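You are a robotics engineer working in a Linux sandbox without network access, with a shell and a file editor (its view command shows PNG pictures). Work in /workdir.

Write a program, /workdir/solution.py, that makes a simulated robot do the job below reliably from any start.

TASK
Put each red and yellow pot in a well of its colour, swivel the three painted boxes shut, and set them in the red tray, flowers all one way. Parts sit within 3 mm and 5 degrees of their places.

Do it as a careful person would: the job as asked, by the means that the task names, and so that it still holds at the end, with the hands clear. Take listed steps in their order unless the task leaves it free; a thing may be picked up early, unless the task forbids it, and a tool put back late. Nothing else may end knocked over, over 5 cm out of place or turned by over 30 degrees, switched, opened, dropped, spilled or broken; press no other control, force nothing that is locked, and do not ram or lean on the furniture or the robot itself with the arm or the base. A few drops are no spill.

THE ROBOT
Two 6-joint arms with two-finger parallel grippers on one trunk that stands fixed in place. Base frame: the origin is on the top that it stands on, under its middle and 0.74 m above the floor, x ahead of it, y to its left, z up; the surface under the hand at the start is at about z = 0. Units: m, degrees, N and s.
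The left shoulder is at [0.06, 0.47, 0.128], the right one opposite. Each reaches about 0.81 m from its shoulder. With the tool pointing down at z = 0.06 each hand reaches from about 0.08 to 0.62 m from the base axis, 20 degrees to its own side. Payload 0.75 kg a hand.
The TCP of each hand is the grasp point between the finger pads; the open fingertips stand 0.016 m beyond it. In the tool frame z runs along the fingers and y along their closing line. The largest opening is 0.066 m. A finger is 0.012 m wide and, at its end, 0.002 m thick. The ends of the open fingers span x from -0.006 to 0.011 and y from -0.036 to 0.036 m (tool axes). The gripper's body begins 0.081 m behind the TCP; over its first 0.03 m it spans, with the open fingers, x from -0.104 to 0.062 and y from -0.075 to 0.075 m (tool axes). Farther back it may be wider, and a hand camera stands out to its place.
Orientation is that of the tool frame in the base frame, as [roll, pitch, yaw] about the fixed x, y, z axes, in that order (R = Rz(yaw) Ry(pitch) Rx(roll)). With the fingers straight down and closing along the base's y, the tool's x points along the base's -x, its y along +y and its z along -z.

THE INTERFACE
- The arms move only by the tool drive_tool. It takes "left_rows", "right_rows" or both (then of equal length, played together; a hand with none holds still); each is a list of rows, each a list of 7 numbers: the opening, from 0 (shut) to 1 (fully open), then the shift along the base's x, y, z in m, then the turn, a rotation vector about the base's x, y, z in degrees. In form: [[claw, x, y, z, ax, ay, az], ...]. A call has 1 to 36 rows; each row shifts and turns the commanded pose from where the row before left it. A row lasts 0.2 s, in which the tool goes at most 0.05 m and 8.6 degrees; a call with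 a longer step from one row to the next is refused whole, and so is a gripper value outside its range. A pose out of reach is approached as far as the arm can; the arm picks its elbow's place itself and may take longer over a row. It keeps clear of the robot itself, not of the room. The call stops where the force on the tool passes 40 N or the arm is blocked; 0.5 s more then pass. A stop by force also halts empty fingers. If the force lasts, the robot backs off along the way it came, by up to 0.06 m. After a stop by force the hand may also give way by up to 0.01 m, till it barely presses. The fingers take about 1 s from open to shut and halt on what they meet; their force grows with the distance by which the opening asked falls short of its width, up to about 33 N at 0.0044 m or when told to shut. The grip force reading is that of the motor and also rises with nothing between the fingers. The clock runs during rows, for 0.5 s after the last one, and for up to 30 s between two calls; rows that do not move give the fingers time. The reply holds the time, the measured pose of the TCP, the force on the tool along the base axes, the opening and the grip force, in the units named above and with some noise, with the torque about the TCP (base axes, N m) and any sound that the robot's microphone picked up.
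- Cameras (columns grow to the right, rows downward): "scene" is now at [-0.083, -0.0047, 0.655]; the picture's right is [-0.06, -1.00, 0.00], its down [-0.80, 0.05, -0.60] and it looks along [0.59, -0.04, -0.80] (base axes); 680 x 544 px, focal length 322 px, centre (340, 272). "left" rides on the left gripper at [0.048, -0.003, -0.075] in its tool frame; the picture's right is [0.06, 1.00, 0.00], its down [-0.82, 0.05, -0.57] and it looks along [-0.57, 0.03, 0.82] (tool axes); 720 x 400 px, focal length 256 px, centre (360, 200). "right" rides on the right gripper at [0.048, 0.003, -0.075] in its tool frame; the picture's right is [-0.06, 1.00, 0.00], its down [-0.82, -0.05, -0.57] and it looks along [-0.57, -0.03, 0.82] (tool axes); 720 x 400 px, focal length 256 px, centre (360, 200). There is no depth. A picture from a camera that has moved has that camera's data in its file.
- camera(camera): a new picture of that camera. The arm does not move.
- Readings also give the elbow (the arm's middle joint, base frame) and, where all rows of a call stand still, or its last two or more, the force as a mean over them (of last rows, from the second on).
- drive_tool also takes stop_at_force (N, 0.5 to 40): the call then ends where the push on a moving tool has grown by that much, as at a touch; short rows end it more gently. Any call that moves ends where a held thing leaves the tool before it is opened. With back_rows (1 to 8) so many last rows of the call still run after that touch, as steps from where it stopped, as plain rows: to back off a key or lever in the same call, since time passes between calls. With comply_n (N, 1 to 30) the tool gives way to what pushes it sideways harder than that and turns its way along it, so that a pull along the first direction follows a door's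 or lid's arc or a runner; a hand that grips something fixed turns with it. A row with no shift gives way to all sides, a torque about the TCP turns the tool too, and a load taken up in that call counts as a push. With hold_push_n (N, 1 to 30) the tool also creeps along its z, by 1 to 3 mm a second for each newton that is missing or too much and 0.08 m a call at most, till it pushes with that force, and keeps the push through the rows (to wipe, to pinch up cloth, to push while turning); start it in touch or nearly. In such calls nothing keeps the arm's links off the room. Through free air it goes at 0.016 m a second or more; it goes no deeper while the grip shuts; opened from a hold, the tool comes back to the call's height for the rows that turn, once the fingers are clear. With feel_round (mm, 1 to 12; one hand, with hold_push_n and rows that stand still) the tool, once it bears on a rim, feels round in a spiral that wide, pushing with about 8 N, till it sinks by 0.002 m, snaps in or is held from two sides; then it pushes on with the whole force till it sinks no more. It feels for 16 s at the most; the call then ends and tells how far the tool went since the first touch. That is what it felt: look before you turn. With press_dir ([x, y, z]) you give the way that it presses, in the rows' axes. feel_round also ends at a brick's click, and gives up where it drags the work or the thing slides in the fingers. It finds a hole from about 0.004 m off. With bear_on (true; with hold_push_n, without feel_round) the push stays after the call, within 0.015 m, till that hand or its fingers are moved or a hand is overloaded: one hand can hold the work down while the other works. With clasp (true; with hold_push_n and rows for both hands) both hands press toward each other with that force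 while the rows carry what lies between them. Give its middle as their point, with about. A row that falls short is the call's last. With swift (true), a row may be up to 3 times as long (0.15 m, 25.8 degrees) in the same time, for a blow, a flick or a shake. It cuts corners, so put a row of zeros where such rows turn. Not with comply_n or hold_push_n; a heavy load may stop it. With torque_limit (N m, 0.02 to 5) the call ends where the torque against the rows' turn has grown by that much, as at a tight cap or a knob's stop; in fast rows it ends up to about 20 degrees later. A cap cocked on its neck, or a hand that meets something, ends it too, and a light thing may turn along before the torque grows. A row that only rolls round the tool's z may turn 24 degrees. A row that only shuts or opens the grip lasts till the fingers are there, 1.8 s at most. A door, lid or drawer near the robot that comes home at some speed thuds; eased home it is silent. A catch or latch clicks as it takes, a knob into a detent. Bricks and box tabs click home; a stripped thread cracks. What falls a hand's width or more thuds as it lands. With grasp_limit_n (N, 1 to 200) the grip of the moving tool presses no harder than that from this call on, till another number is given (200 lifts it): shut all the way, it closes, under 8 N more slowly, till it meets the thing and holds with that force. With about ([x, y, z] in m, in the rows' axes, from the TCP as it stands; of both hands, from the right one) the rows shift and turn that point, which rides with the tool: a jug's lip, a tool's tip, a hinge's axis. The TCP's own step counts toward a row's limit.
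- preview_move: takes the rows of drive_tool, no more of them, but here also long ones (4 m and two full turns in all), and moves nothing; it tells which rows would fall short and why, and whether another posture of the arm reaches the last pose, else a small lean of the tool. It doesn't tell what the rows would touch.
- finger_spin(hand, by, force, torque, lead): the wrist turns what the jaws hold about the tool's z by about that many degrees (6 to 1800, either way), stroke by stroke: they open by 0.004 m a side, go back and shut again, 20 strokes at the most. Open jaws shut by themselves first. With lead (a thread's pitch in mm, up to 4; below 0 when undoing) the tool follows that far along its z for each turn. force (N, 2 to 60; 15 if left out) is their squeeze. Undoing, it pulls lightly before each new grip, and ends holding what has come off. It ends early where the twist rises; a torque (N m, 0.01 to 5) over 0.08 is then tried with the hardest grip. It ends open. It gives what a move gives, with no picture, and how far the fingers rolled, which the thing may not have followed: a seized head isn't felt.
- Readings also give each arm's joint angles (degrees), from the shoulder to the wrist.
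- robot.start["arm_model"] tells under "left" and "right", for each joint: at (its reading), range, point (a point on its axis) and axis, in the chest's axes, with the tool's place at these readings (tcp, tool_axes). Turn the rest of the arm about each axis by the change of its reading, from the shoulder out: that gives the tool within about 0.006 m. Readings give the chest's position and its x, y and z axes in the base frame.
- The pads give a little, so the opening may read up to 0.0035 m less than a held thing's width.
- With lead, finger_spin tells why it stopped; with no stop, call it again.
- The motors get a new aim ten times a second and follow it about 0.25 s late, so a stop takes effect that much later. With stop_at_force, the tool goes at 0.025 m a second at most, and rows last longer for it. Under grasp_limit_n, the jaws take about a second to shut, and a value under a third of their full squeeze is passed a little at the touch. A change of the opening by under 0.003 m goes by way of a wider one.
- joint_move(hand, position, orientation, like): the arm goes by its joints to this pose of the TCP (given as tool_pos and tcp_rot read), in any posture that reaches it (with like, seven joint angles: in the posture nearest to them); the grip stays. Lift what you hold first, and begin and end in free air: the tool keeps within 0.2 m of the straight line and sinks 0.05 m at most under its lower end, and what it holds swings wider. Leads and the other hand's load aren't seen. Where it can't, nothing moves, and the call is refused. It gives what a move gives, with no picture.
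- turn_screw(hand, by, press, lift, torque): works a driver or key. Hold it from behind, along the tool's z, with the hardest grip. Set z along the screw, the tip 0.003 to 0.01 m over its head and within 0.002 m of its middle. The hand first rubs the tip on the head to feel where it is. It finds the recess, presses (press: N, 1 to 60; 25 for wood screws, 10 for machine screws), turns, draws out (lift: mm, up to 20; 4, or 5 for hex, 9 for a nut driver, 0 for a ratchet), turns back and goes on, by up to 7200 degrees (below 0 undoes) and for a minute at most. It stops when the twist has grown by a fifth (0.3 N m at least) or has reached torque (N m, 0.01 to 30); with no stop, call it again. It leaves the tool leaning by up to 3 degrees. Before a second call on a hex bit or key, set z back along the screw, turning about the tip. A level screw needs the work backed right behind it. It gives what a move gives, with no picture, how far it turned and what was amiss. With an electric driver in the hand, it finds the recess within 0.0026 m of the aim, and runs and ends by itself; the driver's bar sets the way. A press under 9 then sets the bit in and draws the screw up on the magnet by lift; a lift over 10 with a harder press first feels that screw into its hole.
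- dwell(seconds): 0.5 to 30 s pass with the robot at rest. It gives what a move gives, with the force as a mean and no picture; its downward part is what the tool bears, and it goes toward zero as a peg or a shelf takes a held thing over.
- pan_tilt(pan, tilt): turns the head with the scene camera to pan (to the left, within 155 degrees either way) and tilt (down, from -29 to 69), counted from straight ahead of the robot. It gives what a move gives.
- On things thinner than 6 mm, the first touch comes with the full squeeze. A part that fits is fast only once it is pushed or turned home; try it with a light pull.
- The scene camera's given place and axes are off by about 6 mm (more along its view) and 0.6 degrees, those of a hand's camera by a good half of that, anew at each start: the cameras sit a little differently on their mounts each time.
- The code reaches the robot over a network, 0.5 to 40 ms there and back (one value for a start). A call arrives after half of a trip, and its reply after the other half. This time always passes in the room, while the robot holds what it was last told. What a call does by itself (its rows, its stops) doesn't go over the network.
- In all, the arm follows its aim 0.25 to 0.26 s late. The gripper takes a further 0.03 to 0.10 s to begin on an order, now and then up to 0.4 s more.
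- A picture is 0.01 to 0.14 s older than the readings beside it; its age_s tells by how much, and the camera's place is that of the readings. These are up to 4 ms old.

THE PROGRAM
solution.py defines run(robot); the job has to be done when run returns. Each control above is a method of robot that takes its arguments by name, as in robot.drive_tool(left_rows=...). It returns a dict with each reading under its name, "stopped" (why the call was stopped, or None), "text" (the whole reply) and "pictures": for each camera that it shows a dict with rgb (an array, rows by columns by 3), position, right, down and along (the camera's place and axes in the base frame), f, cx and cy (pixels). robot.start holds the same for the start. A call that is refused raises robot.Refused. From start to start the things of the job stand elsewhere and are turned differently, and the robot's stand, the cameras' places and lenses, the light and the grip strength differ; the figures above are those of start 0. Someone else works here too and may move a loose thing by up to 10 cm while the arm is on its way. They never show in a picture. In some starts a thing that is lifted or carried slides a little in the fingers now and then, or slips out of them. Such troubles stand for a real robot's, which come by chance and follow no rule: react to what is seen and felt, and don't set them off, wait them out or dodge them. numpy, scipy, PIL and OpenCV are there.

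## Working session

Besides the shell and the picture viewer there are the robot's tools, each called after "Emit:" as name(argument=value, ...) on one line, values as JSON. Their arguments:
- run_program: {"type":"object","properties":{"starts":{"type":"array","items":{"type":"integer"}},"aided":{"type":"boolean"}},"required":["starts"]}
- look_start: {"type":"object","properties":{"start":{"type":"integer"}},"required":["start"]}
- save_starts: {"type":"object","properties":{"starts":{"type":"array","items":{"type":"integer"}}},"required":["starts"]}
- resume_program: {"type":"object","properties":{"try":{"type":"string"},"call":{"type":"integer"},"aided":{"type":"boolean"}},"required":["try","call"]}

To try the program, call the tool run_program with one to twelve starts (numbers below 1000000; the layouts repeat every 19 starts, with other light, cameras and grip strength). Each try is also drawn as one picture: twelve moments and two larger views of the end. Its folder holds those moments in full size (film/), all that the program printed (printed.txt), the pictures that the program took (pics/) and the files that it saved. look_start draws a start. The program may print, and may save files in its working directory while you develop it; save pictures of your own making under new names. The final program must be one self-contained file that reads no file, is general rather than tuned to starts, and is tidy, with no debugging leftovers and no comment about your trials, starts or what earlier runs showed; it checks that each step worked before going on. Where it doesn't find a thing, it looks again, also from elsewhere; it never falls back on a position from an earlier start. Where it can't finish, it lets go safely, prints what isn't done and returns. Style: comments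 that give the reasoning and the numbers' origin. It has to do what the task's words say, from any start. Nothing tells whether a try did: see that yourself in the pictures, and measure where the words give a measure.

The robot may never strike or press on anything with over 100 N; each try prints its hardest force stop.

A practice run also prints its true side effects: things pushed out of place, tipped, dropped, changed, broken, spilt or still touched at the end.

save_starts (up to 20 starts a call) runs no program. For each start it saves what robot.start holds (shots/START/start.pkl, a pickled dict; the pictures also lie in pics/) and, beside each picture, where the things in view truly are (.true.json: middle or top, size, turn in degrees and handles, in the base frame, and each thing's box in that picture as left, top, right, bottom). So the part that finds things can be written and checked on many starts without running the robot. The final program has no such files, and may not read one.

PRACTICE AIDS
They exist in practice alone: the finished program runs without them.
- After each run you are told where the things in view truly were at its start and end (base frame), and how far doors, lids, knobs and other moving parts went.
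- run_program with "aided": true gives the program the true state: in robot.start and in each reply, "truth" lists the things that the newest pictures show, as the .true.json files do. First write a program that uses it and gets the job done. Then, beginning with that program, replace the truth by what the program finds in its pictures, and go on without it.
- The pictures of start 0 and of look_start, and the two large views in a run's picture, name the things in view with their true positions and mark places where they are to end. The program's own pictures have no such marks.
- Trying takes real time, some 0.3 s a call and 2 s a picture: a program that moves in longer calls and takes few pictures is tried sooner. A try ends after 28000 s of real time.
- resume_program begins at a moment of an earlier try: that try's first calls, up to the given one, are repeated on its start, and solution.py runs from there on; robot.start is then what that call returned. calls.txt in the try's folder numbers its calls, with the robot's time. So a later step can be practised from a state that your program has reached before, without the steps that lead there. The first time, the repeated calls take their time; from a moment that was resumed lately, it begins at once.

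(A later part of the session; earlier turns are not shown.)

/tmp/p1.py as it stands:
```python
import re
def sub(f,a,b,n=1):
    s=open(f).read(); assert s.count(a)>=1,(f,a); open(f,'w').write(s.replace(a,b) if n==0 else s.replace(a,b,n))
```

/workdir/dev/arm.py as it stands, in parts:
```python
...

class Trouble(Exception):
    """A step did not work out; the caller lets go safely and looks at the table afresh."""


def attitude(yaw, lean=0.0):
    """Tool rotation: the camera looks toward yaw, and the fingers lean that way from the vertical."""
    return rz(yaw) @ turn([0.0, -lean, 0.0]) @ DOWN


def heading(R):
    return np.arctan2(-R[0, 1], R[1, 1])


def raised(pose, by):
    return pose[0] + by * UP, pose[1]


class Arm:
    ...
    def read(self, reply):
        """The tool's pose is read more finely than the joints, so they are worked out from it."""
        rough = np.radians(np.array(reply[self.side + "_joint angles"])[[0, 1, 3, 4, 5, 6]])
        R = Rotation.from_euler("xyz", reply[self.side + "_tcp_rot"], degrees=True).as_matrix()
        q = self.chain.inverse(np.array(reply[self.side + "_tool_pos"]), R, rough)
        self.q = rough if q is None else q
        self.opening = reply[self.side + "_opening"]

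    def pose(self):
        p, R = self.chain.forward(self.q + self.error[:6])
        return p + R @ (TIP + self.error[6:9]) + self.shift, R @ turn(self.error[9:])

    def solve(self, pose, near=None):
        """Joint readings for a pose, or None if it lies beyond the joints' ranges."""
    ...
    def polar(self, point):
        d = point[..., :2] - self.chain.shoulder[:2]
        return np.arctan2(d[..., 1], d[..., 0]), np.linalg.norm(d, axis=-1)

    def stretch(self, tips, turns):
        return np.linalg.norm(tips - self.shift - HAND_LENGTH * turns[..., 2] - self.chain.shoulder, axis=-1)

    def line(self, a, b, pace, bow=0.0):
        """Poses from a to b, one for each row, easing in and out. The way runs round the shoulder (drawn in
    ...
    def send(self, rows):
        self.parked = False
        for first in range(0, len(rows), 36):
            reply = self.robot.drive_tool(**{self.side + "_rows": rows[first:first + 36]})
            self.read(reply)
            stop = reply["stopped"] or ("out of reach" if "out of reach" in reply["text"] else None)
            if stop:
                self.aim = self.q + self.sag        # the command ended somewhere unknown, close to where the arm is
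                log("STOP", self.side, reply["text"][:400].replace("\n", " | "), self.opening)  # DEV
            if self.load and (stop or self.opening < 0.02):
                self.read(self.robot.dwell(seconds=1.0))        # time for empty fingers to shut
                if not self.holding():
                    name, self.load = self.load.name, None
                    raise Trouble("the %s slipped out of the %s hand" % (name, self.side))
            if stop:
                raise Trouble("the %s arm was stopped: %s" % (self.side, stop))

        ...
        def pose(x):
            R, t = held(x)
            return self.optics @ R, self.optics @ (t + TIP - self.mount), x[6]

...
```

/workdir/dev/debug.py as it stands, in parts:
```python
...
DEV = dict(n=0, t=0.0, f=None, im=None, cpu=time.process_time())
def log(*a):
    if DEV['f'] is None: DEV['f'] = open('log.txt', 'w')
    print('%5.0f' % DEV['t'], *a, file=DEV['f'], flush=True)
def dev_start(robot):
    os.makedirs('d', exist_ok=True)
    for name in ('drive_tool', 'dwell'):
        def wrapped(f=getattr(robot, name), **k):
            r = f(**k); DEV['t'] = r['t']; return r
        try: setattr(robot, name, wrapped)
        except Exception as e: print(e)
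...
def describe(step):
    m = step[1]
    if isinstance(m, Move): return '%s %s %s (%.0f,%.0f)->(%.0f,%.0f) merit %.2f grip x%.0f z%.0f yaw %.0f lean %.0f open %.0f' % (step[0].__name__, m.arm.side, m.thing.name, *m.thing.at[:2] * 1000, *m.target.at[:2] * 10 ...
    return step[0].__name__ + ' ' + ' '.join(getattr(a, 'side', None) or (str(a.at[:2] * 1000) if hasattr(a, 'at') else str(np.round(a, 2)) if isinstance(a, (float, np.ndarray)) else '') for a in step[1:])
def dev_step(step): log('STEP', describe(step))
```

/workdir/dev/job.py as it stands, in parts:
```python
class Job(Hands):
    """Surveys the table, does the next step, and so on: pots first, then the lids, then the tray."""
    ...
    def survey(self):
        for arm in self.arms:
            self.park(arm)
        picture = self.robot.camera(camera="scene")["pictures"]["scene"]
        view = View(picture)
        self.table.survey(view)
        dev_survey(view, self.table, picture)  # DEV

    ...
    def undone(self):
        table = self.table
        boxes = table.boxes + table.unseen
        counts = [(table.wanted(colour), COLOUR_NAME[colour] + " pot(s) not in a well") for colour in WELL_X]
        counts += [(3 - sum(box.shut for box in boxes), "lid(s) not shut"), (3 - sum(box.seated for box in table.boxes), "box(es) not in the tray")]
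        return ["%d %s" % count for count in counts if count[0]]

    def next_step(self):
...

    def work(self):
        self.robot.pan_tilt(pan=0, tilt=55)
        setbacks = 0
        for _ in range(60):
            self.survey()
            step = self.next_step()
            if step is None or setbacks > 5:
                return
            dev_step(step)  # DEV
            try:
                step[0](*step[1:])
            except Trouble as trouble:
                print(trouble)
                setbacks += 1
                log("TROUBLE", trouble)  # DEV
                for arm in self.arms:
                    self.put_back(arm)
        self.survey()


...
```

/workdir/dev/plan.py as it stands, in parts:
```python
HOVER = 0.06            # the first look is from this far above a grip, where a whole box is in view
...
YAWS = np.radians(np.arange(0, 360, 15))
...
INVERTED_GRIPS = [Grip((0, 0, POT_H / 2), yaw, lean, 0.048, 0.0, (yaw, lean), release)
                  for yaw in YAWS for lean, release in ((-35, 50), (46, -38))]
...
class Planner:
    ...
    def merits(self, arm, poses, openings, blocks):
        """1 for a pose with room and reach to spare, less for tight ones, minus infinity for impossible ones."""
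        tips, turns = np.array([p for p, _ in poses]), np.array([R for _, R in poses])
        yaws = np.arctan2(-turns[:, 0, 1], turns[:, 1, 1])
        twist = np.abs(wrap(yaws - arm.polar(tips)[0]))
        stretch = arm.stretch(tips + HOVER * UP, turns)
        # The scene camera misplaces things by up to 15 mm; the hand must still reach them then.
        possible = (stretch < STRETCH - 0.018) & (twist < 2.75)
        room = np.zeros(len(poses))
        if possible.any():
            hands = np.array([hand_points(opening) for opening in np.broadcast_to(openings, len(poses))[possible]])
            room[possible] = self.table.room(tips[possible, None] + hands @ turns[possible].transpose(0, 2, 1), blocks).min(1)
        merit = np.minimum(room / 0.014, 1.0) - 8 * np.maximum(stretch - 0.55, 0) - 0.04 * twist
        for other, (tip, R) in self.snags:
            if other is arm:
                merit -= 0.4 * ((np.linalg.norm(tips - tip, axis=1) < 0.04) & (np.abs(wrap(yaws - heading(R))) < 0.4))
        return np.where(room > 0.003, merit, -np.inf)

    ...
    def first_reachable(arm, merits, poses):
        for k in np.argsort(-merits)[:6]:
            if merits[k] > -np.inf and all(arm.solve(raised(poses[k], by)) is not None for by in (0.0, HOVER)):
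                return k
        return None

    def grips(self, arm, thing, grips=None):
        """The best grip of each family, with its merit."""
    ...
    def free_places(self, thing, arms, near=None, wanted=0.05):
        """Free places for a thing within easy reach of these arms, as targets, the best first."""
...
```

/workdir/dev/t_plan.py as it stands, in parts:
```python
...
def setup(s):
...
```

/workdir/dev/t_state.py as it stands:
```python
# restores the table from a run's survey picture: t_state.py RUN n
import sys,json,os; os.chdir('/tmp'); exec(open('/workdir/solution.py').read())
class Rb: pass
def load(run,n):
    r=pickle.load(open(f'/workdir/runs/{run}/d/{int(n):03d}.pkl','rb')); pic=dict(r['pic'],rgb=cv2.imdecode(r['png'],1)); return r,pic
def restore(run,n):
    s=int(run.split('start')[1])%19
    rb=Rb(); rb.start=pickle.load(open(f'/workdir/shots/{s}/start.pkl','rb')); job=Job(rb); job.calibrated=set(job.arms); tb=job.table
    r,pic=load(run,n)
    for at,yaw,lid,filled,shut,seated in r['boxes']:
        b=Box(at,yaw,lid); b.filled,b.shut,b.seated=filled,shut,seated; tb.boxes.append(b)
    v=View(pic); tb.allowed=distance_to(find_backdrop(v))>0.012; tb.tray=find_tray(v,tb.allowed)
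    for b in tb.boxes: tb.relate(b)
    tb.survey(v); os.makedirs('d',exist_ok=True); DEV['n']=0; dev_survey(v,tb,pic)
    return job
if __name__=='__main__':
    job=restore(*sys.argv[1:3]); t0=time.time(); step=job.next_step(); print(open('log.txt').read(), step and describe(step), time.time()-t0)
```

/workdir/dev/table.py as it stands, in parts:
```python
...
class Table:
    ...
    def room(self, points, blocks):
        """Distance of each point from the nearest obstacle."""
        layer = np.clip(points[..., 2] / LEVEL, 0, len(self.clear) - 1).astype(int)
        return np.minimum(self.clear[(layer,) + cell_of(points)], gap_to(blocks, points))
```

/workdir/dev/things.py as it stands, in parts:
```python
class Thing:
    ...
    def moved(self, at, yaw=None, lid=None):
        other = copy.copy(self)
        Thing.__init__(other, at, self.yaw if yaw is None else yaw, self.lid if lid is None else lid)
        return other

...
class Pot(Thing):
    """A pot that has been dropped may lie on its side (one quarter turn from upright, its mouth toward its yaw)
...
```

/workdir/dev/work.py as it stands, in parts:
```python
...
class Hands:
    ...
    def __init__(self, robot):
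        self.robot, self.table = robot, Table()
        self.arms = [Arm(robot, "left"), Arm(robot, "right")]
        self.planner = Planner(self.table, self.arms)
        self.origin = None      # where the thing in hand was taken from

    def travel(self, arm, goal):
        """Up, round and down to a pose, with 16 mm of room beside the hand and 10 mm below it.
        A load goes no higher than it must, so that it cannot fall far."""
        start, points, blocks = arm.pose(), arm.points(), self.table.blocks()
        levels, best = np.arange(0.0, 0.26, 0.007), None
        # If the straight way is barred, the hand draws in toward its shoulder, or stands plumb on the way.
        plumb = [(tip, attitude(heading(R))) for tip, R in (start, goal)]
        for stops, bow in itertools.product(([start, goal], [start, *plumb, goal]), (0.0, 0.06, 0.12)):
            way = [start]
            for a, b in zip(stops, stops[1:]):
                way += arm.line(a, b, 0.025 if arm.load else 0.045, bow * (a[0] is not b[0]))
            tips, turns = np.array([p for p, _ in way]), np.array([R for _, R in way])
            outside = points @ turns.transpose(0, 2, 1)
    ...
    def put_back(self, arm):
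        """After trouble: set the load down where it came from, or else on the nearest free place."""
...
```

View /workdir/v/b.png

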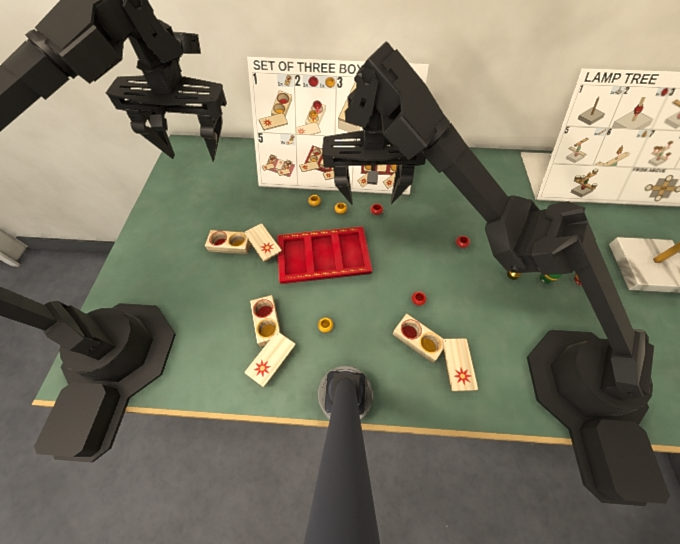

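```bash
cd /workdir/dev; cat > /tmp/t3.py <<'E'
import sys; sys.argv=['x']; __name__='m'
exec(open('/workdir/dev/t_plan.py').read())
job=setup(3); tb=job.table; pl=job.planner
pot=[p for p in tb.pots if abs(p.at[1]-0.111)<0.01][0]
for arm in job.arms:
    print(arm.side, arm.polar(pot.at), [(round(m,2),round(np.degrees(g.yaw)),round(np.degrees(g.lean))) for m,g in pl.grips(arm,pot)])
xs=np.arange(0.44,0.62,0.012)
for z in (0,0.02,0.06,0.1,0.14): print(z, tb.room(np.c_[xs,xs*0+0.111,xs*0+z],[])*1000)
E
python3 /tmp/t3.py
```

```text
left (np.float64(-0.6944871289155159), np.float64(0.560788748103954)) []
right (np.float64(0.9327415162012944), np.float64(0.7234307292339743)) []
0 [92. 80. 68. 56. 44. 32. 20.  8.  0.  0.  0.  0.  0.  0.  0.]
0.02 [92. 80. 68. 56. 44. 32. 20.  8.  0.  0.  0.  0.  0.  0.  0.]
0.06 [92. 80. 68. 56. 44. 32. 20.  8.  0.  0.  0.  0.  0.  0.  0.]
0.1 [92. 80. 68. 56. 44. 32. 20.  8.  0.  0.  0.  0.  0.  0.  0.]
0.14 [92. 80. 68. 56. 44. 32. 20.  8.  0.  0.  0.  0.  0.  0.  0.]
```

```bash
cd /workdir/dev; cat > /tmp/t4.py <<'E'
import sys; sys.argv=['x']; __name__='m'
exec(open('/workdir/dev/t_state.py').read())
job=restore('012_start2',4); tb=job.table; pl=job.planner; arm=job.arms[1]
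r=pickle.load(open('/workdir/runs/012_start2/d/007.pkl','rb')); arm.q,arm.error=r['q'],r['error']
pot=min(tb.pots,key=lambda p:np.linalg.norm(p.at[:2]-[.31,-.128]))
grips = job.planner.grips(arm, pot, INVERTED_GRIPS)
move = job.planner.move(arm, pot, sorted(grips, key=lambda g: -g[0])[:4], [(c, Pot(p.at, pot.colour, 1, y)) for c, p in job.planner.free_places(pot, [arm], wanted=0.09)[:8] for y in YAWS])
print(describe((job.turn_up,move)), np.degrees(move.target.yaw+move.grip.yaw), np.degrees(arm.q))
goal=raised(move.grip.pose(move.target,move.grip.release),0.015); start=arm.pose()
print(np.degrees(arm.solve(goal)))
plumb = [(tip, attitude(heading(R))) for tip, R in (start, goal)]
for stops in ([start,goal],[start,*plumb,goal]):
  way=[start]
  for a,b in zip(stops,stops[1:]): way+=arm.line(a,b,0.025)
  q=arm.q
  for p in way:
    q2=arm.solve(p,q); print(p[0]*1000, round(np.degrees(heading(p[1]))), q2 is not None and np.degrees(q2), '%.3f'%arm.stretch(*p))
    if q2 is None: break
    q=q2
E
python3 /tmp/t4.py | awk 'NR<4 || NR%3==0'
```

```text
turn_up right red pot (310,-128)->(308,-192) merit 1.44 grip x0 z8 yaw 315 lean -35 open 48 420.00000000000006 [ 38.4  26.8 103.   35.4  59.9  59.2]
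[  41.1    3.   148.7  136.2   21.2 -156.7]
[ 304.5 -126.9    7. ] -45 [ 38.4  26.8 103.   35.4  59.9  59.2] 0.422
[ 305.4 -133.1    8.4] -35 [41.7 26.5 99.3 24.3 62.2 60.2] 0.436
[ 306.4 -140.7   10.1] -22 [46.  25.  98.1 12.6 62.2 58.5] 0.440
[ 307.5 -150.    12.2] -7 [ 51.2  21.1 102.1  -0.3  56.9  54.4] 0.424
[ 308.4 -160.4   14.5] 11 [ 55.8  14.4 112.5 -13.7  44.   49.8] 0.383
[ 309.  -170.4   16.8] 27 [ 57.3   7.2 126.1 -28.1  25.6  47.6] 0.324
[ 309.3 -179.    18.8] 42 False 0.269
[ 304.5 -126.9    7. ] -45 [ 42.9  24.  103.1  25.   55.7  69.7] 0.423
[ 304.5 -126.9    7. ] -45 [ 52.9  22.2 101.4   1.1  53.7  93.4] 0.429
[ 305.3 -132.2    8.2] -36 [ 54.7  21.8 101.5  -4.3  54.3  89.4] 0.428
[ 306.6 -141.8   10.4] -20 [ 53.8  20.7 102.9  -4.4  54.1  72.7] 0.422
[ 307.9 -154.1   13.1] 0 [ 52.7  19.2 104.7  -4.5  53.8  51.2] 0.414
[ 308.8 -167.4   16.1] 22 [ 51.6  17.5 106.8  -4.5  53.5  28. ] 0.405
[ 309.2 -178.7   18.7] 41 [ 50.6  15.9 108.6  -4.6  53.2   8.1] 0.398
[ 309.3 -187.2   20.7] 56 [ 49.9  14.7 110.   -4.7  52.9  -7.1] 0.392
[ 309.3 -189.7   21.3] 60 [ 48.6   9.5 118.2  -2.   41.3 -14.3] 0.359
[ 309.3 -189.7   21.3] 60 [ 45.5   2.  134.2  19.2  15.2 -36.5] 0.287
```

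```bash
cd /workdir/dev; cat > /tmp/e.py <<'E'
exec(open('/tmp/p1.py').read())
sub('plan.py','''        for k in np.argsort(-merits)[:6]:
            if merits[k] > -np.inf and all(arm.solve(raised(poses[k], by)) is not None for by in (0.0, HOVER)):
                return k
''','''        """The best pose that the arm reaches with its wrist well bent, so that it gets there without flipping over."""
        for k in np.argsort(-merits)[:12]:
            if merits[k] == -np.inf:
                break
            angles = [arm.solve(raised(poses[k], by)) for by in (0.0, HOVER)]
            if all(q is not None and abs(q[3]) < 1.3 and q[4] > 0.35 for q in angles):
                return k
''')
sub('plan.py','''(np.linalg.norm(tips - tip, axis=1) < 0.04)''','''(np.linalg.norm((tips - tip)[:, :2], axis=1) < 0.04)''')
sub('work.py','''        self.origin = None      # where the thing in hand was taken from
''','''        self.origin = None      # where the thing in hand was taken from
        self.bound_for = None   # the arm that travelled last, and its goal
''')
sub('work.py','''        start, points, blocks = arm.pose(), arm.points(), self.table.blocks()
''','''        self.bound_for = arm, goal
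        start, points, blocks = arm.pose(), arm.points(), self.table.blocks()
''')
sub('arm.py','''class Trouble(Exception):
    """A step did not work out; the caller lets go safely and looks at the table afresh."""
''','''class Trouble(Exception):
    """A step did not work out; the caller lets go safely and looks at the table afresh."""


class Slip(Trouble):
    """A load left the hand; it is given as it was at that moment."""

    def __init__(self, load):
        super().__init__("the %s slipped out of the hand" % load.name)
        self.load = load
''')
sub('arm.py','''                    name, self.load = self.load.name, None
                    raise Trouble("the %s slipped out of the %s hand" % (name, self.side))
''','''                    load, self.load = self.load, None
                    raise Slip(load.moved(self.pose()[0] * [1, 1, 0]))
''')
s=open('job.py').read()
a=s.index('    def work(self):')
s=s[:a]+'''    def recover(self, trouble):
        print("Setback:", trouble)
        log("TROUBLE", trouble, "" if isinstance(trouble, Trouble) else __import__("traceback").format_exc())  # DEV
        if self.bound_for:
            self.planner.snags.append(self.bound_for)
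        if isinstance(trouble, Slip):
            self.dropped.append(trouble.load)
            self.table.searched[:] = False
        for arm in self.arms:
            self.put_back(arm)

    def work(self):
        least, idle, looks = np.inf, 0, 0
        self.robot.pan_tilt(**HEAD_POSES[0])
        while idle < PATIENCE and looks < 2 * len(HEAD_POSES):
            idle += 1
            try:
                self.survey()
                left = sum(count for count, _ in self.undone())
                if left < least:
                    least, idle, looks = left, 0, 0
                step = self.next_step()
                if step:
                    dev_step(step)  # DEV
                    step[0](*step[1:])
                elif not left:
                    return
                else:       # something is not found, or no way to it: look again from elsewhere
                    looks += 1
                    self.table.searched[:] = False
                    self.robot.pan_tilt(**HEAD_POSES[looks % len(HEAD_POSES)])
                    log("LOOK ELSEWHERE", self.undone())  # DEV
            except Exception as trouble:    # whatever it was, the load is set down and the table looked at afresh
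                self.recover(trouble)


def run(robot):
    dev_start(robot)  # DEV
    job = Job(robot)
    job.work()
    undone = ["%d %s" % item for item in job.undone()]
    print("Not done: " + "; ".join(undone) if undone else "Done.")
'''
s=s.replace('''        return ["%d %s" % count for count in counts if count[0]]''','''        return [item for item in counts if item[0]]''')
s='''HEAD_POSES = [dict(pan=pan, tilt=tilt) for pan, tilt in ((0, 55), (12, 60), (-12, 60), (0, 48))]
PATIENCE = 24           # steps in a row without progress; the longest honest detour takes about ten


'''+s
open('job.py','w').write(s)
E
python3 /tmp/e.py; ./build.sh; python3 t_plan.py 0 1 2 7 12
```

```text
2071 ../solution.py
0 6 fff!ff!f!sssTT!BT 0.8741869329889145 9s
1 6 fffff!f!ssBsTTBT 1.0375310419189427 7s
2 6 fffff!f!sssTTT 1.0172236178176264 3s
7 6 ffff!f!f!sssTTT 0.9607972066515682 3s
12 6 f!f!ff!f!f!ssB!sTTT 0.9043942296906082 3s
```

Emit:
run_program(starts=[22,23,27,28,33,36], aided=true)

```text
start 22: the program ran to its end; ended at 682 s after 405 calls; force stops 0; side effects: none; picture: runs/013_start22/film.png
truly, at the start (base frame, m): red gift tray middle [0.322, 0.072, 0.008], turned -79.0 degrees; painted pine box middle [0.142, 0.178, 0.013], turned 20.0 degrees; yellow pot middle [0.491, 0.111, 0.009], turned -1.0 degrees; red pot middle [0.381, -0.271, 0.009], turned -11.0 degrees; painted pine box middle [0.338, 0.307, 0.013], turned 89.0 degrees; yellow pot middle [0.469, 0.039, 0.009], turned -31.0 degrees; red pot middle [0.472, -0.056, 0.009], turned -58.0 degrees; painted pine box middle [0.124, -0.148, 0.013], turned 55.0 degrees; yellow pot middle [0.142, 0.05, 0.009], turned -96.0 degrees; red pot middle [0.217, -0.153, 0.009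], turned -128.0 degrees; painted swivel lid middle [0.334, 0.218, 0.03], turned to 130.0 degrees (shut 0.0, open 135.0); gift set leaflet middle [0.633, 0.063, 0.133], turned -91.0 degrees; painted swivel lid middle [0.072, -0.219, 0.03], turned to 130.0 degrees (shut 0.0, open 135.0); brass top nut middle [0.298, -0.38, 0.023], turned -90.0 degrees; painted swivel lid middle [0.058, 0.15, 0.03], turned to 130.0 degrees (shut 0.0, open 135.0); green bead middle [0.293, -0.455, 0.028], turned -90.0 degrees
truly, at the end (base frame, m): red gift tray middle [0.413, 0.146, 0.008], turned -27.0 degrees; painted pine box middle [0.414, 0.147, 0.017], turned 63.0 degrees; painted pine box middle [0.353, 0.177, 0.017], turned 64.0 degrees; painted pine box middle [0.473, 0.116, 0.017], turned 64.0 degrees; green bead middle [0.293, -0.455, 0.028], turned -90.0 degrees; red bead middle [0.293, -0.535, 0.02], turned -90.0 degrees; brass top nut middle [0.298, -0.38, 0.023], turned -90.0 degrees; short lamp arm middle [0.388, -0.465, 0.012], turned -88.0 degrees; long lamp arm middle [0.463, -0.475, 0.012], turned -88.0 degrees; marble lamp base middle [0.338, -0.7, 0.084], turned -90.0 degrees; painted swivel lid middle [0.353, 0.177, 0.034], turned to 0.0 degrees (shut 0.0, open 135.0); painted swivel lid middle [0.414, 0.147, 0.034], turned to 0.1 degrees (shut 0.0, open 135.0)
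truly, parts that move: painted swivel lid turns from 0 (shut) to 135 (open) degrees: 130 at the start, 130 to 130 on the way, 130 at the end; painted swivel lid turns from 0 (shut) to 135 (open) degrees: 130 at the start, 130 to 130 on the way, 130 at the end; painted swivel lid turns from 0 (shut) to 135 (open) degrees: 130 at the start, 130 to 130 on the way, 130 at the end; painted swivel lid turns from 0 (shut) to 135 (open) degrees: 130 at the start, 130 to 130 on the way, 130 at the end; painted swivel lid turns from 0 (shut) to 135 (open) degrees: 130 at the start, 130 to 130 on the way, 130 at the end; painted swivel lid turns from 0 (shut) to 135 (open) degrees: 130 at the start, 130 to 130 on the way, 130 at the end; painted swivel lid turns from 0 (shut) to 135 (open) degrees: -0 at the start, -0 to -0 on the way, -0 at the end; painted swivel lid turns from 0 (shut) to 135 (open) degrees: -0 at the start, -0 to -0 on the way, -0 at the end
Setback: the tray is not where it was
Setback: the tray is not where it was
Setback: a box is not seen to lie shut and flat in its pocket
Setback: a box is not seen to lie shut and flat in its pocket
Done.

start 23: the program ran to its end; ended at 550 s after 303 calls; force stops 0; side effects: none; picture: runs/013_start23/film.png
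truly, at the start (base frame, m): red gift tray middle [0.378, 0.123, 0.008], turned 180.0 degrees; painted pine box middle [0.215, -0.001, 0.013], turned 175.0 degrees; yellow pot middle [0.08, -0.091, 0.009], turned -46.0 degrees; red pot middle [0.216, 0.09, 0.009], turned 61.0 degrees; painted pine box middle [0.434, 0.344, 0.013], turned -34.0 degrees; yellow pot middle [0.311, 0.003, 0.009], turned 142.0 degrees; red pot middle [0.458, -0.277, 0.009], turned 110.0 degrees; painted pine box middle [0.423, -0.172, 0.013], turned -8.0 degrees; yellow pot middle [0.19, -0.272, 0.009], turned 161.0 degrees; red pot middle [0.446, 0.011, 0.009], turned -36.0 degrees; painted swivel lid middle [0.336, -0.157, 0.03], turned to 130.0 degrees (shut 0.0, open 135.0); painted swivel lid middle [0.303, -0.011, 0.03], turned to 130.0 degrees (shut 0.0, open 135.0); brass top nut middle [0.298, -0.38, 0.023], turned -90.0 degrees; green bead middle [0.293, -0.455, 0.028], turned -90.0 degrees; short lamp arm middle [0.388, -0.465, 0.012], turned -88.0 degrees; painted swivel lid middle [0.362, 0.396, 0.03], turned to 130.0 degrees (shut 0.0, open 135.0)
truly, at the end (base frame, m): red gift tray middle [0.377, 0.123, 0.008], turned 179.0 degrees; painted pine box middle [0.378, 0.123, 0.017], turned 90.0 degrees; painted pine box middle [0.446, 0.121, 0.017], turned 89.0 degrees; painted pine box middle [0.308, 0.124, 0.017], turned 90.0 degrees; green bead middle [0.293, -0.455, 0.028], turned -90.0 degrees; red bead middle [0.293, -0.535, 0.02], turned -90.0 degrees; brass top nut middle [0.298, -0.38, 0.023], turned -90.0 degrees; short lamp arm middle [0.388, -0.465, 0.012], turned -88.0 degrees; long lamp arm middle [0.463, -0.475, 0.012], turned -88.0 degrees; marble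 lamp base middle [0.338, -0.7, 0.084], turned -90.0 degrees; painted swivel lid middle [0.308, 0.124, 0.034], turned to 0.0 degrees (shut 0.0, open 135.0); painted swivel lid middle [0.378, 0.123, 0.034], turned to 0.0 degrees (shut 0.0, open 135.0)
truly, parts that move: painted swivel lid turns from 0 (shut) to 135 (open) degrees: 130 at the start, 130 to 130 on the way, 130 at the end; painted swivel lid turns from 0 (shut) to 135 (open) degrees: 130 at the start, 130 to 130 on the way, 130 at the end; painted swivel lid turns from 0 (shut) to 135 (open) degrees: 130 at the start, 130 to 130 on the way, 130 at the end; painted swivel lid turns from 0 (shut) to 135 (open) degrees: 130 at the start, -0 to 130 on the way, 0 at the end; painted swivel lid turns from 0 (shut) to 135 (open) degrees: 130 at the start, 130 to 130 on the way, 130 at the end; painted swivel lid turns from 0 (shut) to 135 (open) degrees: 130 at the start, 130 to 130 on the way, 130 at the end; painted swivel lid turns from 0 (shut) to 135 (open) degrees: 130 at the start, 130 to 130 on the way, 130 at the end; painted swivel lid turns from 0 (shut) to 135 (open) degrees: 130 at the start, 130 to 130 on the way, 130 at the end
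Done.

start 27: the program ran to its end; ended at 668 s after 396 calls; force stops 0; side effects: none; picture: runs/013_start27/film.png
truly, at the start (base frame, m): red gift tray middle [0.384, 0.144, 0.008], turned -72.0 degrees; painted pine box middle [0.207, 0.298, 0.013], turned -175.0 degrees; yellow pot middle [0.09, -0.082, 0.009], turned -177.0 degrees; red pot middle [0.252, 0.121, 0.009], turned -95.0 degrees; painted pine box middle [0.344, 0.434, 0.013], turned -29.0 degrees; yellow pot middle [0.15, 0.09, 0.009], turned 16.0 degrees; red pot middle [0.189, -0.079, 0.009], turned 153.0 degrees; painted pine box middle [0.288, -0.094, 0.013], turned -24.0 degrees; yellow pot middle [0.364, -0.236, 0.009], turned -65.0 degrees; red pot middle [0.226, -0.277, 0.009], turned -176.0 degrees; painted swivel lid middle [0.209, -0.055, 0.03], turned to 130.0 degrees (shut 0.0, open 135.0); painted swivel lid middle [0.295, 0.304, 0.03], turned to 130.0 degrees (shut 0.0, open 135.0); brass top nut middle [0.298, -0.33, 0.023], turned -90.0 degrees; gift set leaflet middle [0.635, 0.12, 0.133], turned -90.0 degrees; painted swivel lid middle [0.268, 0.479, 0.03], turned to 130.0 degrees (shut 0.0, open 135.0); green bead middle [0.293, -0.405, 0.028], turned -90.0 degrees
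truly, at the end (base frame, m): red gift tray middle [0.385, 0.144, 0.008], turned -72.0 degrees; painted pine box middle [0.385, 0.144, 0.017], turned 19.0 degrees; painted pine box middle [0.405, 0.079, 0.017], turned 18.0 degrees; painted pine box middle [0.365, 0.209, 0.017], turned 18.0 degrees; red bead middle [0.293, -0.485, 0.02], turned -90.0 degrees; green bead middle [0.293, -0.405, 0.028], turned -90.0 degrees; brass top nut middle [0.298, -0.33, 0.023], turned -90.0 degrees; short lamp arm middle [0.388, -0.415, 0.012], turned -88.0 degrees; marble lamp base middle [0.338, -0.65, 0.084], turned -90.0 degrees; long lamp arm middle [0.463, -0.425, 0.012], turned -88.0 degrees; painted swivel lid middle [0.365, 0.209, 0.034], turned to 0.1 degrees (shut 0.0, open 135.0); painted swivel lid middle [0.385, 0.144, 0.034], turned to 0.1 degrees (shut 0.0, open 135.0); lamp tree leaflet middle [0.635, -0.65, 0.133], turned -90.0 degrees
truly, parts that move: painted swivel lid turns from 0 (shut) to 135 (open) degrees: 130 at the start, 130 to 130 on the way, 130 at the end; painted swivel lid turns from 0 (shut) to 135 (open) degrees: 130 at the start, 130 to 130 on the way, 130 at the end; painted swivel lid turns from 0 (shut) to 135 (open) degrees: 130 at the start, 130 to 130 on the way, 130 at the end; painted swivel lid turns from 0 (shut) to 135 (open) degrees: 130 at the start, 130 to 130 on the way, 130 at the end; painted swivel lid turns from 0 (shut) to 135 (open) degrees: 130 at the start, 130 to 130 on the way, 130 at the end; painted swivel lid turns from 0 (shut) to 135 (open) degrees: 130 at the start, 130 to 130 on the way, 130 at the end; painted swivel lid turns from 0 (shut) to 135 (open) degrees: 130 at the start, 130 to 130 on the way, 130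 at the end; painted swivel lid turns from 0 (shut) to 135 (open) degrees: 130 at the start, 130 to 130 on the way, 130 at the end
Setback: the box does not enter its pocket
Setback: the tray is not where it was
Setback: the box is not where it was
Done.

start 28: the program ran to its end; ended at 611 s after 352 calls; force stops 0; side effects: none; picture: runs/013_start28/film.png
truly, at the start (base frame, m): red gift tray middle [0.342, 0.094, 0.008], turned -74.0 degrees; painted pine box middle [0.323, 0.367, 0.013], turned 14.0 degrees; yellow pot middle [0.205, 0.097, 0.009], turned 23.0 degrees; red pot middle [0.275, -0.158, 0.009], turned -78.0 degrees; painted pine box middle [0.136, 0.226, 0.013], turned 148.0 degrees; yellow pot middle [0.233, -0.078, 0.009], turned -17.0 degrees; red pot middle [0.363, -0.125, 0.009], turned 148.0 degrees; painted pine box middle [0.489, -0.042, 0.013], turned 75.0 degrees; yellow pot middle [0.443, -0.142, 0.009], turned 129.0 degrees; red pot middle [0.061, -0.133, 0.009], turned -160.0 degrees; painted swivel lid middle [0.463, -0.126, 0.03], turned to 130.0 degrees (shut 0.0, open 135.0); painted swivel lid middle [0.209, 0.177, 0.03], turned to 130.0 degrees (shut 0.0, open 135.0); brass top nut middle [0.298, -0.28, 0.023], turned -90.0 degrees; painted swivel lid middle [0.237, 0.348, 0.03], turned to 130.0 degrees (shut 0.0, open 135.0); green bead middle [0.293, -0.355, 0.028], turned -90.0 degrees; short lamp arm middle [0.388, -0.365, 0.012], turned -88.0 degrees
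truly, at the end (base frame, m): red gift tray middle [0.402, 0.126, 0.008], turned -74.0 degrees; painted pine box middle [0.403, 0.126, 0.017], turned 16.0 degrees; painted pine box middle [0.384, 0.191, 0.017], turned 16.0 degrees; painted pine box middle [0.421, 0.06, 0.017], turned 16.0 degrees; red bead middle [0.293, -0.435, 0.02], turned -90.0 degrees; green bead middle [0.293, -0.355, 0.028], turned -90.0 degrees; marble lamp base middle [0.338, -0.6, 0.084], turned -90.0 degrees; short lamp arm middle [0.388, -0.365, 0.012], turned -88.0 degrees; brass top nut middle [0.298, -0.28, 0.023], turned -90.0 degrees; long lamp arm middle [0.463, -0.375, 0.012], turned -88.0 degrees; painted swivel lid middle [0.384, 0.191, 0.034], turned to 0.1 degrees (shut 0.0, open 135.0); lamp tree leaflet middle [0.635, -0.6, 0.133], turned -90.0 degrees; painted swivel lid middle [0.403, 0.126, 0.034], turned to 0.0 degrees (shut 0.0, open 135.0)
truly, parts that move: painted swivel lid turns from 0 (shut) to 135 (open) degrees: 130 at the start, 130 to 130 on the way, 130 at the end; painted swivel lid turns from 0 (shut) to 135 (open) degrees: 130 at the start, 130 to 130 on the way, 130 at the end; painted swivel lid turns from 0 (shut) to 135 (open) degrees: 130 at the start, 130 to 130 on the way, 130 at the end; painted swivel lid turns from 0 (shut) to 135 (open) degrees: 130 at the start, 130 to 130 on the way, 130 at the end; painted swivel lid turns from 0 (shut) to 135 (open) degrees: 130 at the start, 130 to 130 on the way, 130 at the end; painted swivel lid turns from 0 (shut) to 135 (open) degrees: 130 at the start, 130 to 130 on the way, 130 at the end; painted swivel lid turns from 0 (shut) to 135 (open) degrees: 130 at the start, 130 to 130 on the way, 130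 at the end; painted swivel lid turns from 0 (shut) to 135 (open) degrees: 130 at the start, 130 to 130 on the way, 130 at the end
Done.

start 33: the program ran to its end; ended at 491 s after 300 calls; force stops 0; side effects: none; picture: runs/013_start33/film.png
truly, at the start (base frame, m): red gift tray middle [0.354, 0.074, 0.008], turned -178.0 degrees; painted pine box middle [0.313, 0.4, 0.013], turned -145.0 degrees; yellow pot middle [0.349, -0.242, 0.009], turned -94.0 degrees; red pot middle [0.473, -0.196, 0.009], turned -129.0 degrees; painted pine box middle [0.289, 0.284, 0.013], turned 161.0 degrees; yellow pot middle [0.185, 0.181, 0.009], turned 143.0 degrees; red pot middle [0.149, -0.03, 0.009], turned -31.0 degrees; painted pine box middle [0.174, -0.139, 0.013], turned 71.0 degrees; yellow pot middle [0.176, 0.064, 0.009], turned 42.0 degrees; red pot middle [0.184, -0.273, 0.009], turned -57.0 degrees; painted swivel lid middle [0.372, 0.252, 0.03], turned to 130.0 degrees (shut 0.0, open 135.0); painted swivel lid middle [0.143, -0.222, 0.03], turned to 130.0 degrees (shut 0.0, open 135.0); painted swivel lid middle [0.387, 0.448, 0.03], turned to 130.0 degrees (shut 0.0, open 135.0); gift set leaflet middle [0.628, 0.071, 0.133], turned -90.0 degrees; brass top nut middle [0.298, -0.38, 0.023], turned -90.0 degrees; green bead middle [0.293, -0.455, 0.028], turned -90.0 degrees
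truly, at the end (base frame, m): red gift tray middle [0.35, 0.073, 0.008], turned -177.0 degrees; painted pine box middle [0.418, 0.076, 0.017], turned 93.0 degrees; painted pine box middle [0.351, 0.074, 0.017], turned 93.0 degrees; painted pine box middle [0.283, 0.071, 0.017], turned 93.0 degrees; green bead middle [0.293, -0.455, 0.028], turned -90.0 degrees; red bead middle [0.293, -0.535, 0.02], turned -90.0 degrees; brass top nut middle [0.298, -0.38, 0.023], turned -90.0 degrees; short lamp arm middle [0.388, -0.465, 0.012], turned -88.0 degrees; long lamp arm middle [0.463, -0.475, 0.012], turned -88.0 degrees; marble lamp base middle [0.338, -0.7, 0.084], turned -90.0 degrees
truly, parts that move: painted swivel lid turns from 0 (shut) to 135 (open) degrees: 130 at the start, 130 to 130 on the way, 130 at the end; painted swivel lid turns from 0 (shut) to 135 (open) degrees: 130 at the start, 130 to 130 on the way, 130 at the end; painted swivel lid turns from 0 (shut) to 135 (open) degrees: 130 at the start, 130 to 130 on the way, 130 at the end; painted swivel lid turns from 0 (shut) to 135 (open) degrees: 130 at the start, -0 to 130 on the way, -0 at the end; painted swivel lid turns from 0 (shut) to 135 (open) degrees: -0 at the start, -0 to -0 on the way, -0 at the end; painted swivel lid turns from 0 (shut) to 135 (open) degrees: -0 at the start, -0 to -0 on the way, -0 at the end; painted swivel lid turns from 0 (shut) to 135 (open) degrees: -0 at the start, -0 to -0 on the way, -0 at the end; painted swivel lid turns from 0 (shut) to 135 (open) degrees: 0 at the start, 0 to 0 on the way, 0 at the end
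Done.

start 36: the program ran to its end; ended at 655 s after 341 calls; force stops 0; side effects: none; picture: runs/013_start36/film.png
truly, at the start (base frame, m): red gift tray middle [0.39, 0.184, 0.008], turned -75.0 degrees; painted pine box middle [0.227, 0.449, 0.013], turned 127.0 degrees; yellow pot middle [0.214, 0.09, 0.009], turned -62.0 degrees; red pot middle [0.416, -0.07, 0.009], turned 60.0 degrees; painted pine box middle [0.453, 0.414, 0.013], turned 64.0 degrees; yellow pot middle [0.401, 0.026, 0.009], turned 176.0 degrees; red pot middle [0.088, -0.036, 0.009], turned 107.0 degrees; painted pine box middle [0.259, -0.039, 0.013], turned 103.0 degrees; yellow pot middle [0.374, -0.258, 0.009], turned 50.0 degrees; red pot middle [0.296, -0.19, 0.009], turned 161.0 degrees; painted swivel lid middle [0.276, -0.125, 0.03], turned to 130.0 degrees (shut 0.0, open 135.0); painted swivel lid middle [0.412, 0.335, 0.03], turned to 130.0 degrees (shut 0.0, open 135.0); painted swivel lid middle [0.278, 0.377, 0.03], turned to 130.0 degrees (shut 0.0, open 135.0); gift set leaflet middle [0.607, 0.032, 0.133], turned -94.0 degrees; brass top nut middle [0.298, -0.33, 0.023], turned -90.0 degrees; green bead middle [0.293, -0.405, 0.028], turned -90.0 degrees
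truly, at the end (base frame, m): red gift tray middle [0.391, 0.184, 0.008], turned -75.0 degrees; painted pine box middle [0.409, 0.117, 0.017], turned 15.0 degrees; painted pine box middle [0.39, 0.184, 0.017], turned 15.0 degrees; painted pine box middle [0.373, 0.25, 0.017], turned 15.0 degrees; green bead middle [0.293, -0.405, 0.028], turned -90.0 degrees; red bead middle [0.293, -0.485, 0.02], turned -90.0 degrees; brass top nut middle [0.298, -0.33, 0.023], turned -90.0 degrees; short lamp arm middle [0.388, -0.415, 0.012], turned -88.0 degrees; marble lamp base middle [0.338, -0.65, 0.084], turned -90.0 degrees; long lamp arm middle [0.463, -0.425, 0.012], turned -88.0 degrees; painted swivel lid middle [0.373, 0.25, 0.034], turned to 0.0 degrees (shut 0.0, open 135.0); painted swivel lid middle [0.39, 0.184, 0.034], turned to 0.0 degrees (shut 0.0, open 135.0); lamp tree leaflet middle [0.635, -0.65, 0.133], turned -90.0 degrees
truly, parts that move: painted swivel lid turns from 0 (shut) to 135 (open) degrees: 130 at the start, 130 to 130 on the way, 130 at the end; painted swivel lid turns from 0 (shut) to 135 (open) degrees: 130 at the start, 130 to 130 on the way, 130 at the end; painted swivel lid turns from 0 (shut) to 135 (open) degrees: 130 at the start, 130 to 130 on the way, 130 at the end; painted swivel lid turns from 0 (shut) to 135 (open) degrees: 130 at the start, 0 to 130 on the way, 0 at the end; painted swivel lid turns from 0 (shut) to 135 (open) degrees: -0 at the start, -0 to -0 on the way, -0 at the end; painted swivel lid turns from 0 (shut) to 135 (open) degrees: -0 at the start, -0 to -0 on the way, -0 at the end; painted swivel lid turns from 0 (shut) to 135 (open) degrees: 130 at the start, 130 to 130 on the way, 130 at the end; painted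 swivel lid turns from 0 (shut) to 135 (open) degrees: 130 at the start, 130 to 130 on the way, 130 at the end
Setback: the red pot does not stand as expected
Setback: the red pot does not stand as expected
Setback: the red pot is not where it was
Setback: the red pot does not stand as expected
Setback: the red pot does not stand as expected
Setback: the red pot is not where it was
Setback: the left arm was stopped: out of reach
Setback: the left arm was stopped: out of reach
Done.
```

```bash
cd /workdir/dev; cat > s.sh <<'E'
#!/bin/bash
# one line per run: steps and troubles
for d in "$@"; do echo "== $d: $(grep -E 'STEP|TROUBLE|ON RIM|LOOK ELSE' /workdir/runs/$d/log.txt | sed -E 's/^ *([0-9]+) STEP ([a-z_]+) (left|right)? ?.*/\2/; s/^ *([0-9]+) (TROUBLE|LOOK ELSEWHERE) (.*)/[t\1 \3]/; s/^ *([0-9]+) ON RIM.*/RIM\1/' | cut -c1-70 | tr '\n' ' ')"; done
E
cat > l.sh <<'E'
#!/bin/bash
# l.sh RUN t0 t1 [drive]: the log between two times
awk -v a=$2 -v b=$3 '$1>=a && $1<=b' /workdir/runs/$1/log.txt | ( [ -n "$4" ] && cat || grep -v "  drive" ) | sed -E 's/ +/ /g; s/ z \[.*//' | cut -c1-${W:-200}
E
chmod +x s.sh l.sh; cd ../runs; ../dev/s.sh 013*
```

```text
== 013_start22: calibrate calibrate fill fill fill fill fill fill shut shut shut seat seat seat [t424 the tray is not where it was ] seat [t458 the tray is not where it was ] carry_aside seat look_over look_over [t558 a box is not seen to lie shut and flat in its pocket ] seat look_over look_over [t608 a box is not seen to lie shut and flat in its pocket ] seat RIM638 RIM645 look_over look_over 
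== 013_start23: calibrate calibrate hunt hunt carry_aside fill fill fill fill fill fill shut shut shut seat seat RIM450 carry_aside seat look_over look_over 
== 013_start27: calibrate calibrate hunt carry_aside fill fill fill fill fill fill shut shut shut seat RIM376 RIM386 RIM392 RIM398 RIM407 [t412 the box does not enter its pocket ] seat seat carry_aside seat [t548 the tray is not where it was ] seat look_over look_over [t618 the box is not where it was ] seat look_over look_over 
== 013_start28: calibrate calibrate hunt hunt hunt hunt hunt carry_aside fill fill fill fill fill fill shut shut shut seat seat RIM475 carry_aside seat RIM559 RIM568 RIM575 look_over look_over 
== 013_start33: calibrate calibrate fill fill fill fill fill carry_aside fill shut shut shut seat seat RIM387 seat RIM431 RIM437 RIM447 RIM454 look_over look_over 
== 013_start36: calibrate calibrate fill fill fill fill fill [t187 the red pot does not stand as expected ] turn_up [t201 the red pot does not stand as expected ] fill [t219 the red pot is not where it was ] fill [t236 the red pot does not stand as expected ] turn_up [t251 the red pot does not stand as expected ] fill [t270 the red pot is not where it was ] fill fill shut shut carry_aside [t439 the left arm was stopped: out of reach ] carry_aside [t452 the left arm was stopped: out of reach ] carry_aside shut seat seat seat RIM618 look_over look_over 
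```

```bash
cd /workdir/dev; ./l.sh 013_start27 355 413 d
```

```text
 357 drive 10 [-1.9 -1.6 1. ] [-0.8 -0.1 0.3 0.1 -0.4 -0.7] sag [ 0.5 0. -0.7 -0.2 -0.2 0.3]
 357 fit #69 box share 0.91 n 103 [206.2 305.5 167.7 0.9 0.2 0. 0.1 0.3 0.4 0.2]
 357 offset [-1.3 0.9 -0.2] -1.0
 359 drive 3 [ 1.2 0.2 -1.5] [ 0.3 -0.2 -0.2 -0.1 0.6 0.5] sag [-0.1 -0. -0.4 -0.1 -0.5 -0.2]
 359 fit #70 box share 0.91 n 104 [206.9 304.7 167.6 1.1 0. -0. 0.2 0.1 0.2 0.2]
 361 drive 3 [-0.8 2.4 -1.7] [ 0.3 -0.1 -0.4 -0.1 0.2 0.2] sag [-0. -0.1 -0.5 -0.1 -0.3 -0.1]
 361 fit #71 box share 0.83 n 90 [207.1 304.6 167.3 1.3 0.2 0. 0.4 0.1 0.1 0.2]
 362 drive 1 [ 0.7 -0.4 0. ] [-0. -0. 0. 0.1 0.2 -0.2] sag [ 0.1 -0.1 -0.7 -0.1 -0.2 -0. ]
 364 gripped box 0.0469 [ 0.7 0.2 -1.6] [-13.2 0. 12.5]
 364 travel left [374.9 136.6 64.2] yaw 18 room 0.016
 368 drive 16 [-3.2 1.5 -6.6] [-0.2 -0.3 -0.9 0.1 0.6 -0.1] sag [ 0.1 -0.1 -0.7 -0.1 -0.2 -0.1]
 368 fit #72 hold box share 0.77 n 72 [-0.1 0.4 -0.2 -0.5 0.3 -0.2 0.4]
 368 fit #72 tray share 0.81 n 94 [387.3 139.1 17.4 0. -1.4 0.1 0. 0.2 0.4 0. ]
 368 offset [-0.1 -2. 0.7] -0.0
 370 drive 3 [ 2.4 -1.8 -2.4] [ 0. -0.6 0.5 -0. 0.3 0.3] sag [-0.1 -0.3 -1.4 -0.1 0.3 -0.2]
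 370 fit #73 hold box share 0.90 n 85 [ 0. 0. -0.1 -0.1 -0.2 0.1 0.4]
 370 fit #73 tray share 0.81 n 90 [387.8 139.7 17.6 0. -0. 0. 0. 0.1 0.1 0. ]
 372 drive 1 [ 0.2 -1.3 -2.4] [-0.1 -0.5 0.3 -0. 0.1 -0.1] sag [-0.1 -0.5 -1.2 -0.1 0.4 -0.1]
 373 drive 1 [-1.7 0.8 -4. ] [-0.1 -0.3 -0.3 -0. 0.1 -0.1] sag [-0.1 -0.7 -1.1 -0.1 0.4 -0.2]
 374 drive 1 [ 0.5 1.9 -2.2] [ 0.3 -0.3 -0. -0.1 -0.1 0.4] sag [-0.1 -0.8 -1.2 -0.1 0.5 -0.2]
 375 drive 1 [-0.6 -0.1 0.2] [-0. 0. 0. -0.1 -0.1 -0.1] sag [-0. -0.9 -1.3 -0.1 0.5 -0.1]
 376 drive 2 [ 1.5 -1.3 3.2] [-0.1 0.2 0.4 0.3 -0.2 -0.1] sag [-0. -0.9 -1.2 -0.2 0.4 -0.1]
 376 lowered [ 1.5 -1.3 9.2]
 376 ON RIM 0
 376 fit #74 hold box share 0.86 n 81 [-0. 0.1 0. -0.1 0.1 0.1 0.5]
 378 drive 3 [ 2.8 -1.4 -0.2] [ 0.2 -0.6 0.9 -0.1 -0.3 0.1] sag [-0. -0.9 -1.2 -0.2 0.4 -0.1]
 380 drive 3 [1.2 0.2 2.9] [ 0. 0.2 0.3 0.2 -0.4 -0.2] sag [-0. -0.9 -1.2 -0.2 0.4 -0.1]
 380 fit #75 hold box share 0.85 n 80 [-0. 0.1 -0. -0. 0. 0.1 0.6]
 380 fit #75 tray share 0.86 n 95 [388.2 139.2 17.8 0. -0. 0.1 0.1 0.1 0.2 0. ]
 381 drive 1 [ 0.2 -0. 2.2] [ 0. 0.3 -0. -0. -0.1 0.1] sag [-0. -0.8 -1.1 -0.1 0.3 -0.2]
 382 drive 1 [1.2 0.1 1.3] [0. 0.2 0. 0.1 0.1 0.1] sag [ 0. -0.7 -1.1 -0.1 0.3 -0.2]
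 383 drive 1 [-0.8 0.9 -0.1] [ 0. -0. 0. -0. -0.4 0. ] sag [ 0. -0.6 -1.1 -0. 0.3 -0.1]
 384 drive 1 [ 0. -0.1 0.3] [-0. 0. 0. 0. -0. -0.] sag [ 0. -0.7 -1.1 -0. 0.2 -0.1]
 386 drive 3 [ 1.6 -1.6 5.1] [ 0. 0.2 0.7 -0.1 -0.6 0. ] sag [ 0. -0.6 -1.1 -0. 0.2 -0.1]
 386 lowered [ 1.6 -1.6 11.1]
 386 ON RIM 1
 386 fit #76 hold box share 0.86 n 81 [-0. 0. -0. -0. 0. 0. 0.6]
 388 drive 3 [ 1.7 -1.6 -2.9] [ 0.1 -0.6 0.5 -0.2 0.2 0. ] sag [ 0. -0.6 -1.1 -0. 0.2 -0.1]
 389 drive 2 [-0.2 0.7 -0.6] [ 0.1 0. -0.2 -0.1 0.1 -0.1] sag [ 0. -0.6 -1.1 -0. 0.2 -0.1]
 389 fit #77 hold box share 0.87 n 82 [ 0. 0. -0. 0. -0. 0. 0.6]
 389 fit #77 tray share 0.78 n 85 [389.1 138. 17.9 0. -0.1 -0. 0. 0.1 0.2 0. ]
 390 drive 1 [-0.2 -0.4 -0.2] [-0. 0. -0.1 -0.1 0.1 0.2] sag [ 0. -0.6 -1.2 -0.1 0.2 -0.2]
 392 drive 3 [ 0.9 -1.4 5. ] [-0. 0.2 0.7 0. -0.8 0.2] sag [ 0. -0.6 -1.2 -0.1 0.3 -0.1]
 392 lowered [ 0.9 -1.4 11. ]
 392 ON RIM 2
 392 fit #78 hold box share 0.87 n 82 [ 0. -0.1 0. -0. -0.2 -0.1 0.5]
 394 drive 3 [ 0.3 -0.5 -2.4] [-0. -0.5 0.3 0. -0.1 0. ] sag [ 0. -0.6 -1.2 -0.1 0.3 -0.1]
 395 drive 2 [ 0.7 -0.9 0.9] [ 0. -0.2 0.5 -0. -0.4 0.1] sag [ 0. -0.6 -1.2 -0.1 0.3 -0.1]
 395 fit #79 hold box share 0.86 n 81 [-0. 0.1 -0. 0. 0.1 0. 0.6]
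 395 fit #79 tray share 0.82 n 92 [389. 138.1 18. 0. -0.2 0. 0. 0.1 0.2 0. ]
 396 drive 1 [-0.3 -0.3 -0.1] [-0. -0. 0. -0. -0. -0.1] sag [ 0. -0.7 -1. -0.1 0.1 -0.1]
 398 drive 3 [ 1.3 -1.6 5. ] [-0. 0.3 0.6 0. -0.5 0.1] sag [ 0. -0.7 -1. -0.1 0.1 -0.1]
 398 lowered [ 1.3 -1.6 11. ]
 398 ON RIM 3
 398 fit #80 hold box share 0.87 n 82 [ 0. -0.1 -0. -0. -0.4 -0.1 0.5]
 400 drive 3 [-0.2 -0.8 -1.9] [-0.1 -0.3 0.2 0. -0. -0.1] sag [ 0. -0.7 -1. -0.1 0.1 -0.1]
 401 drive 2 [-0. 1.5 -0.2] [ 0.2 -0. 0. -0.1 -0.3 0.3] sag [ 0. -0.7 -1. -0.1 0.1 -0.1]
 401 fit #81 hold box share 0.87 n 82 [-0. -0. -0. 0.1 0. 0. 0.5]
 401 fit #81 tray share 0.83 n 91 [388.7 138.2 17.9 0. 0.4 0. 0. 0.1 0.2 0. ]
 402 drive 1 [ 0.7 -0.1 0.3] [-0. 0. 0.1 0.1 0.1 -0.1] sag [ 0.1 -0.7 -1. -0.1 0. 0. ]
 404 drive 1 [ 1.1 -0.7 0. ] [ 0. -0. 0. 0. 0.3 0. ] sag [ 0.1 -0.7 -1. -0.1 0. -0. ]
 405 drive 1 [ 1.1 -0.7 -0.1] [ 0. -0. -0. 0.1 0.3 -0. ] sag [ 0.1 -0.7 -1. -0.1 0.1 -0. ]
 406 drive 1 [-0.7 0. 0.1] [-0. 0. -0. -0.1 -0.1 -0. ] sag [ 0.1 -0.7 -1. -0. 0.3 -0. ]
 407 drive 3 [-0. -0.3 3.9] [ 0. 0.5 0. -0.1 -0.2 0.2] sag [ 0.1 -0.7 -1. -0.1 0.2 -0. ]
 407 lowered [-0. -0.3 9.9]
 407 ON RIM 4
 407 fit #82 hold box share 0.90 n 85 [ 0. 0. -0. 0.2 2.1 0.2 0.6]
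 409 drive 3 [-0.2 -1. -1.8] [-0.1 -0.2 -0.1 -0.1 0.3 0. ] sag [ 0.1 -0.7 -1. -0.1 0.2 -0. ]
 410 drive 2 [-0.4 0.1 0.6] [-0. 0.2 -0.2 0. 0.1 -0. ] sag [ 0.1 -0.7 -1. -0.1 0.2 -0. ]
 410 fit #83 hold box share 0.86 n 81 [ 0. 0.1 -0. 0.1 0. 0.1 0.7]
 410 fit #83 tray share 0.78 n 86 [389.2 138.1 17.9 0. 0.1 0. 0. 0.1 0.2 0. ]
 412 drive 1 [0.1 0.3 0.2] [-0. -0. 0.1 0.1 -0.1 0.1] sag [ 0.1 -0.6 -1.1 -0.1 0.3 -0. ]
 412 TROUBLE the box does not enter its pocket 
 412 travel left [194. 306.9 37.1] yaw -12 room 0.016
```

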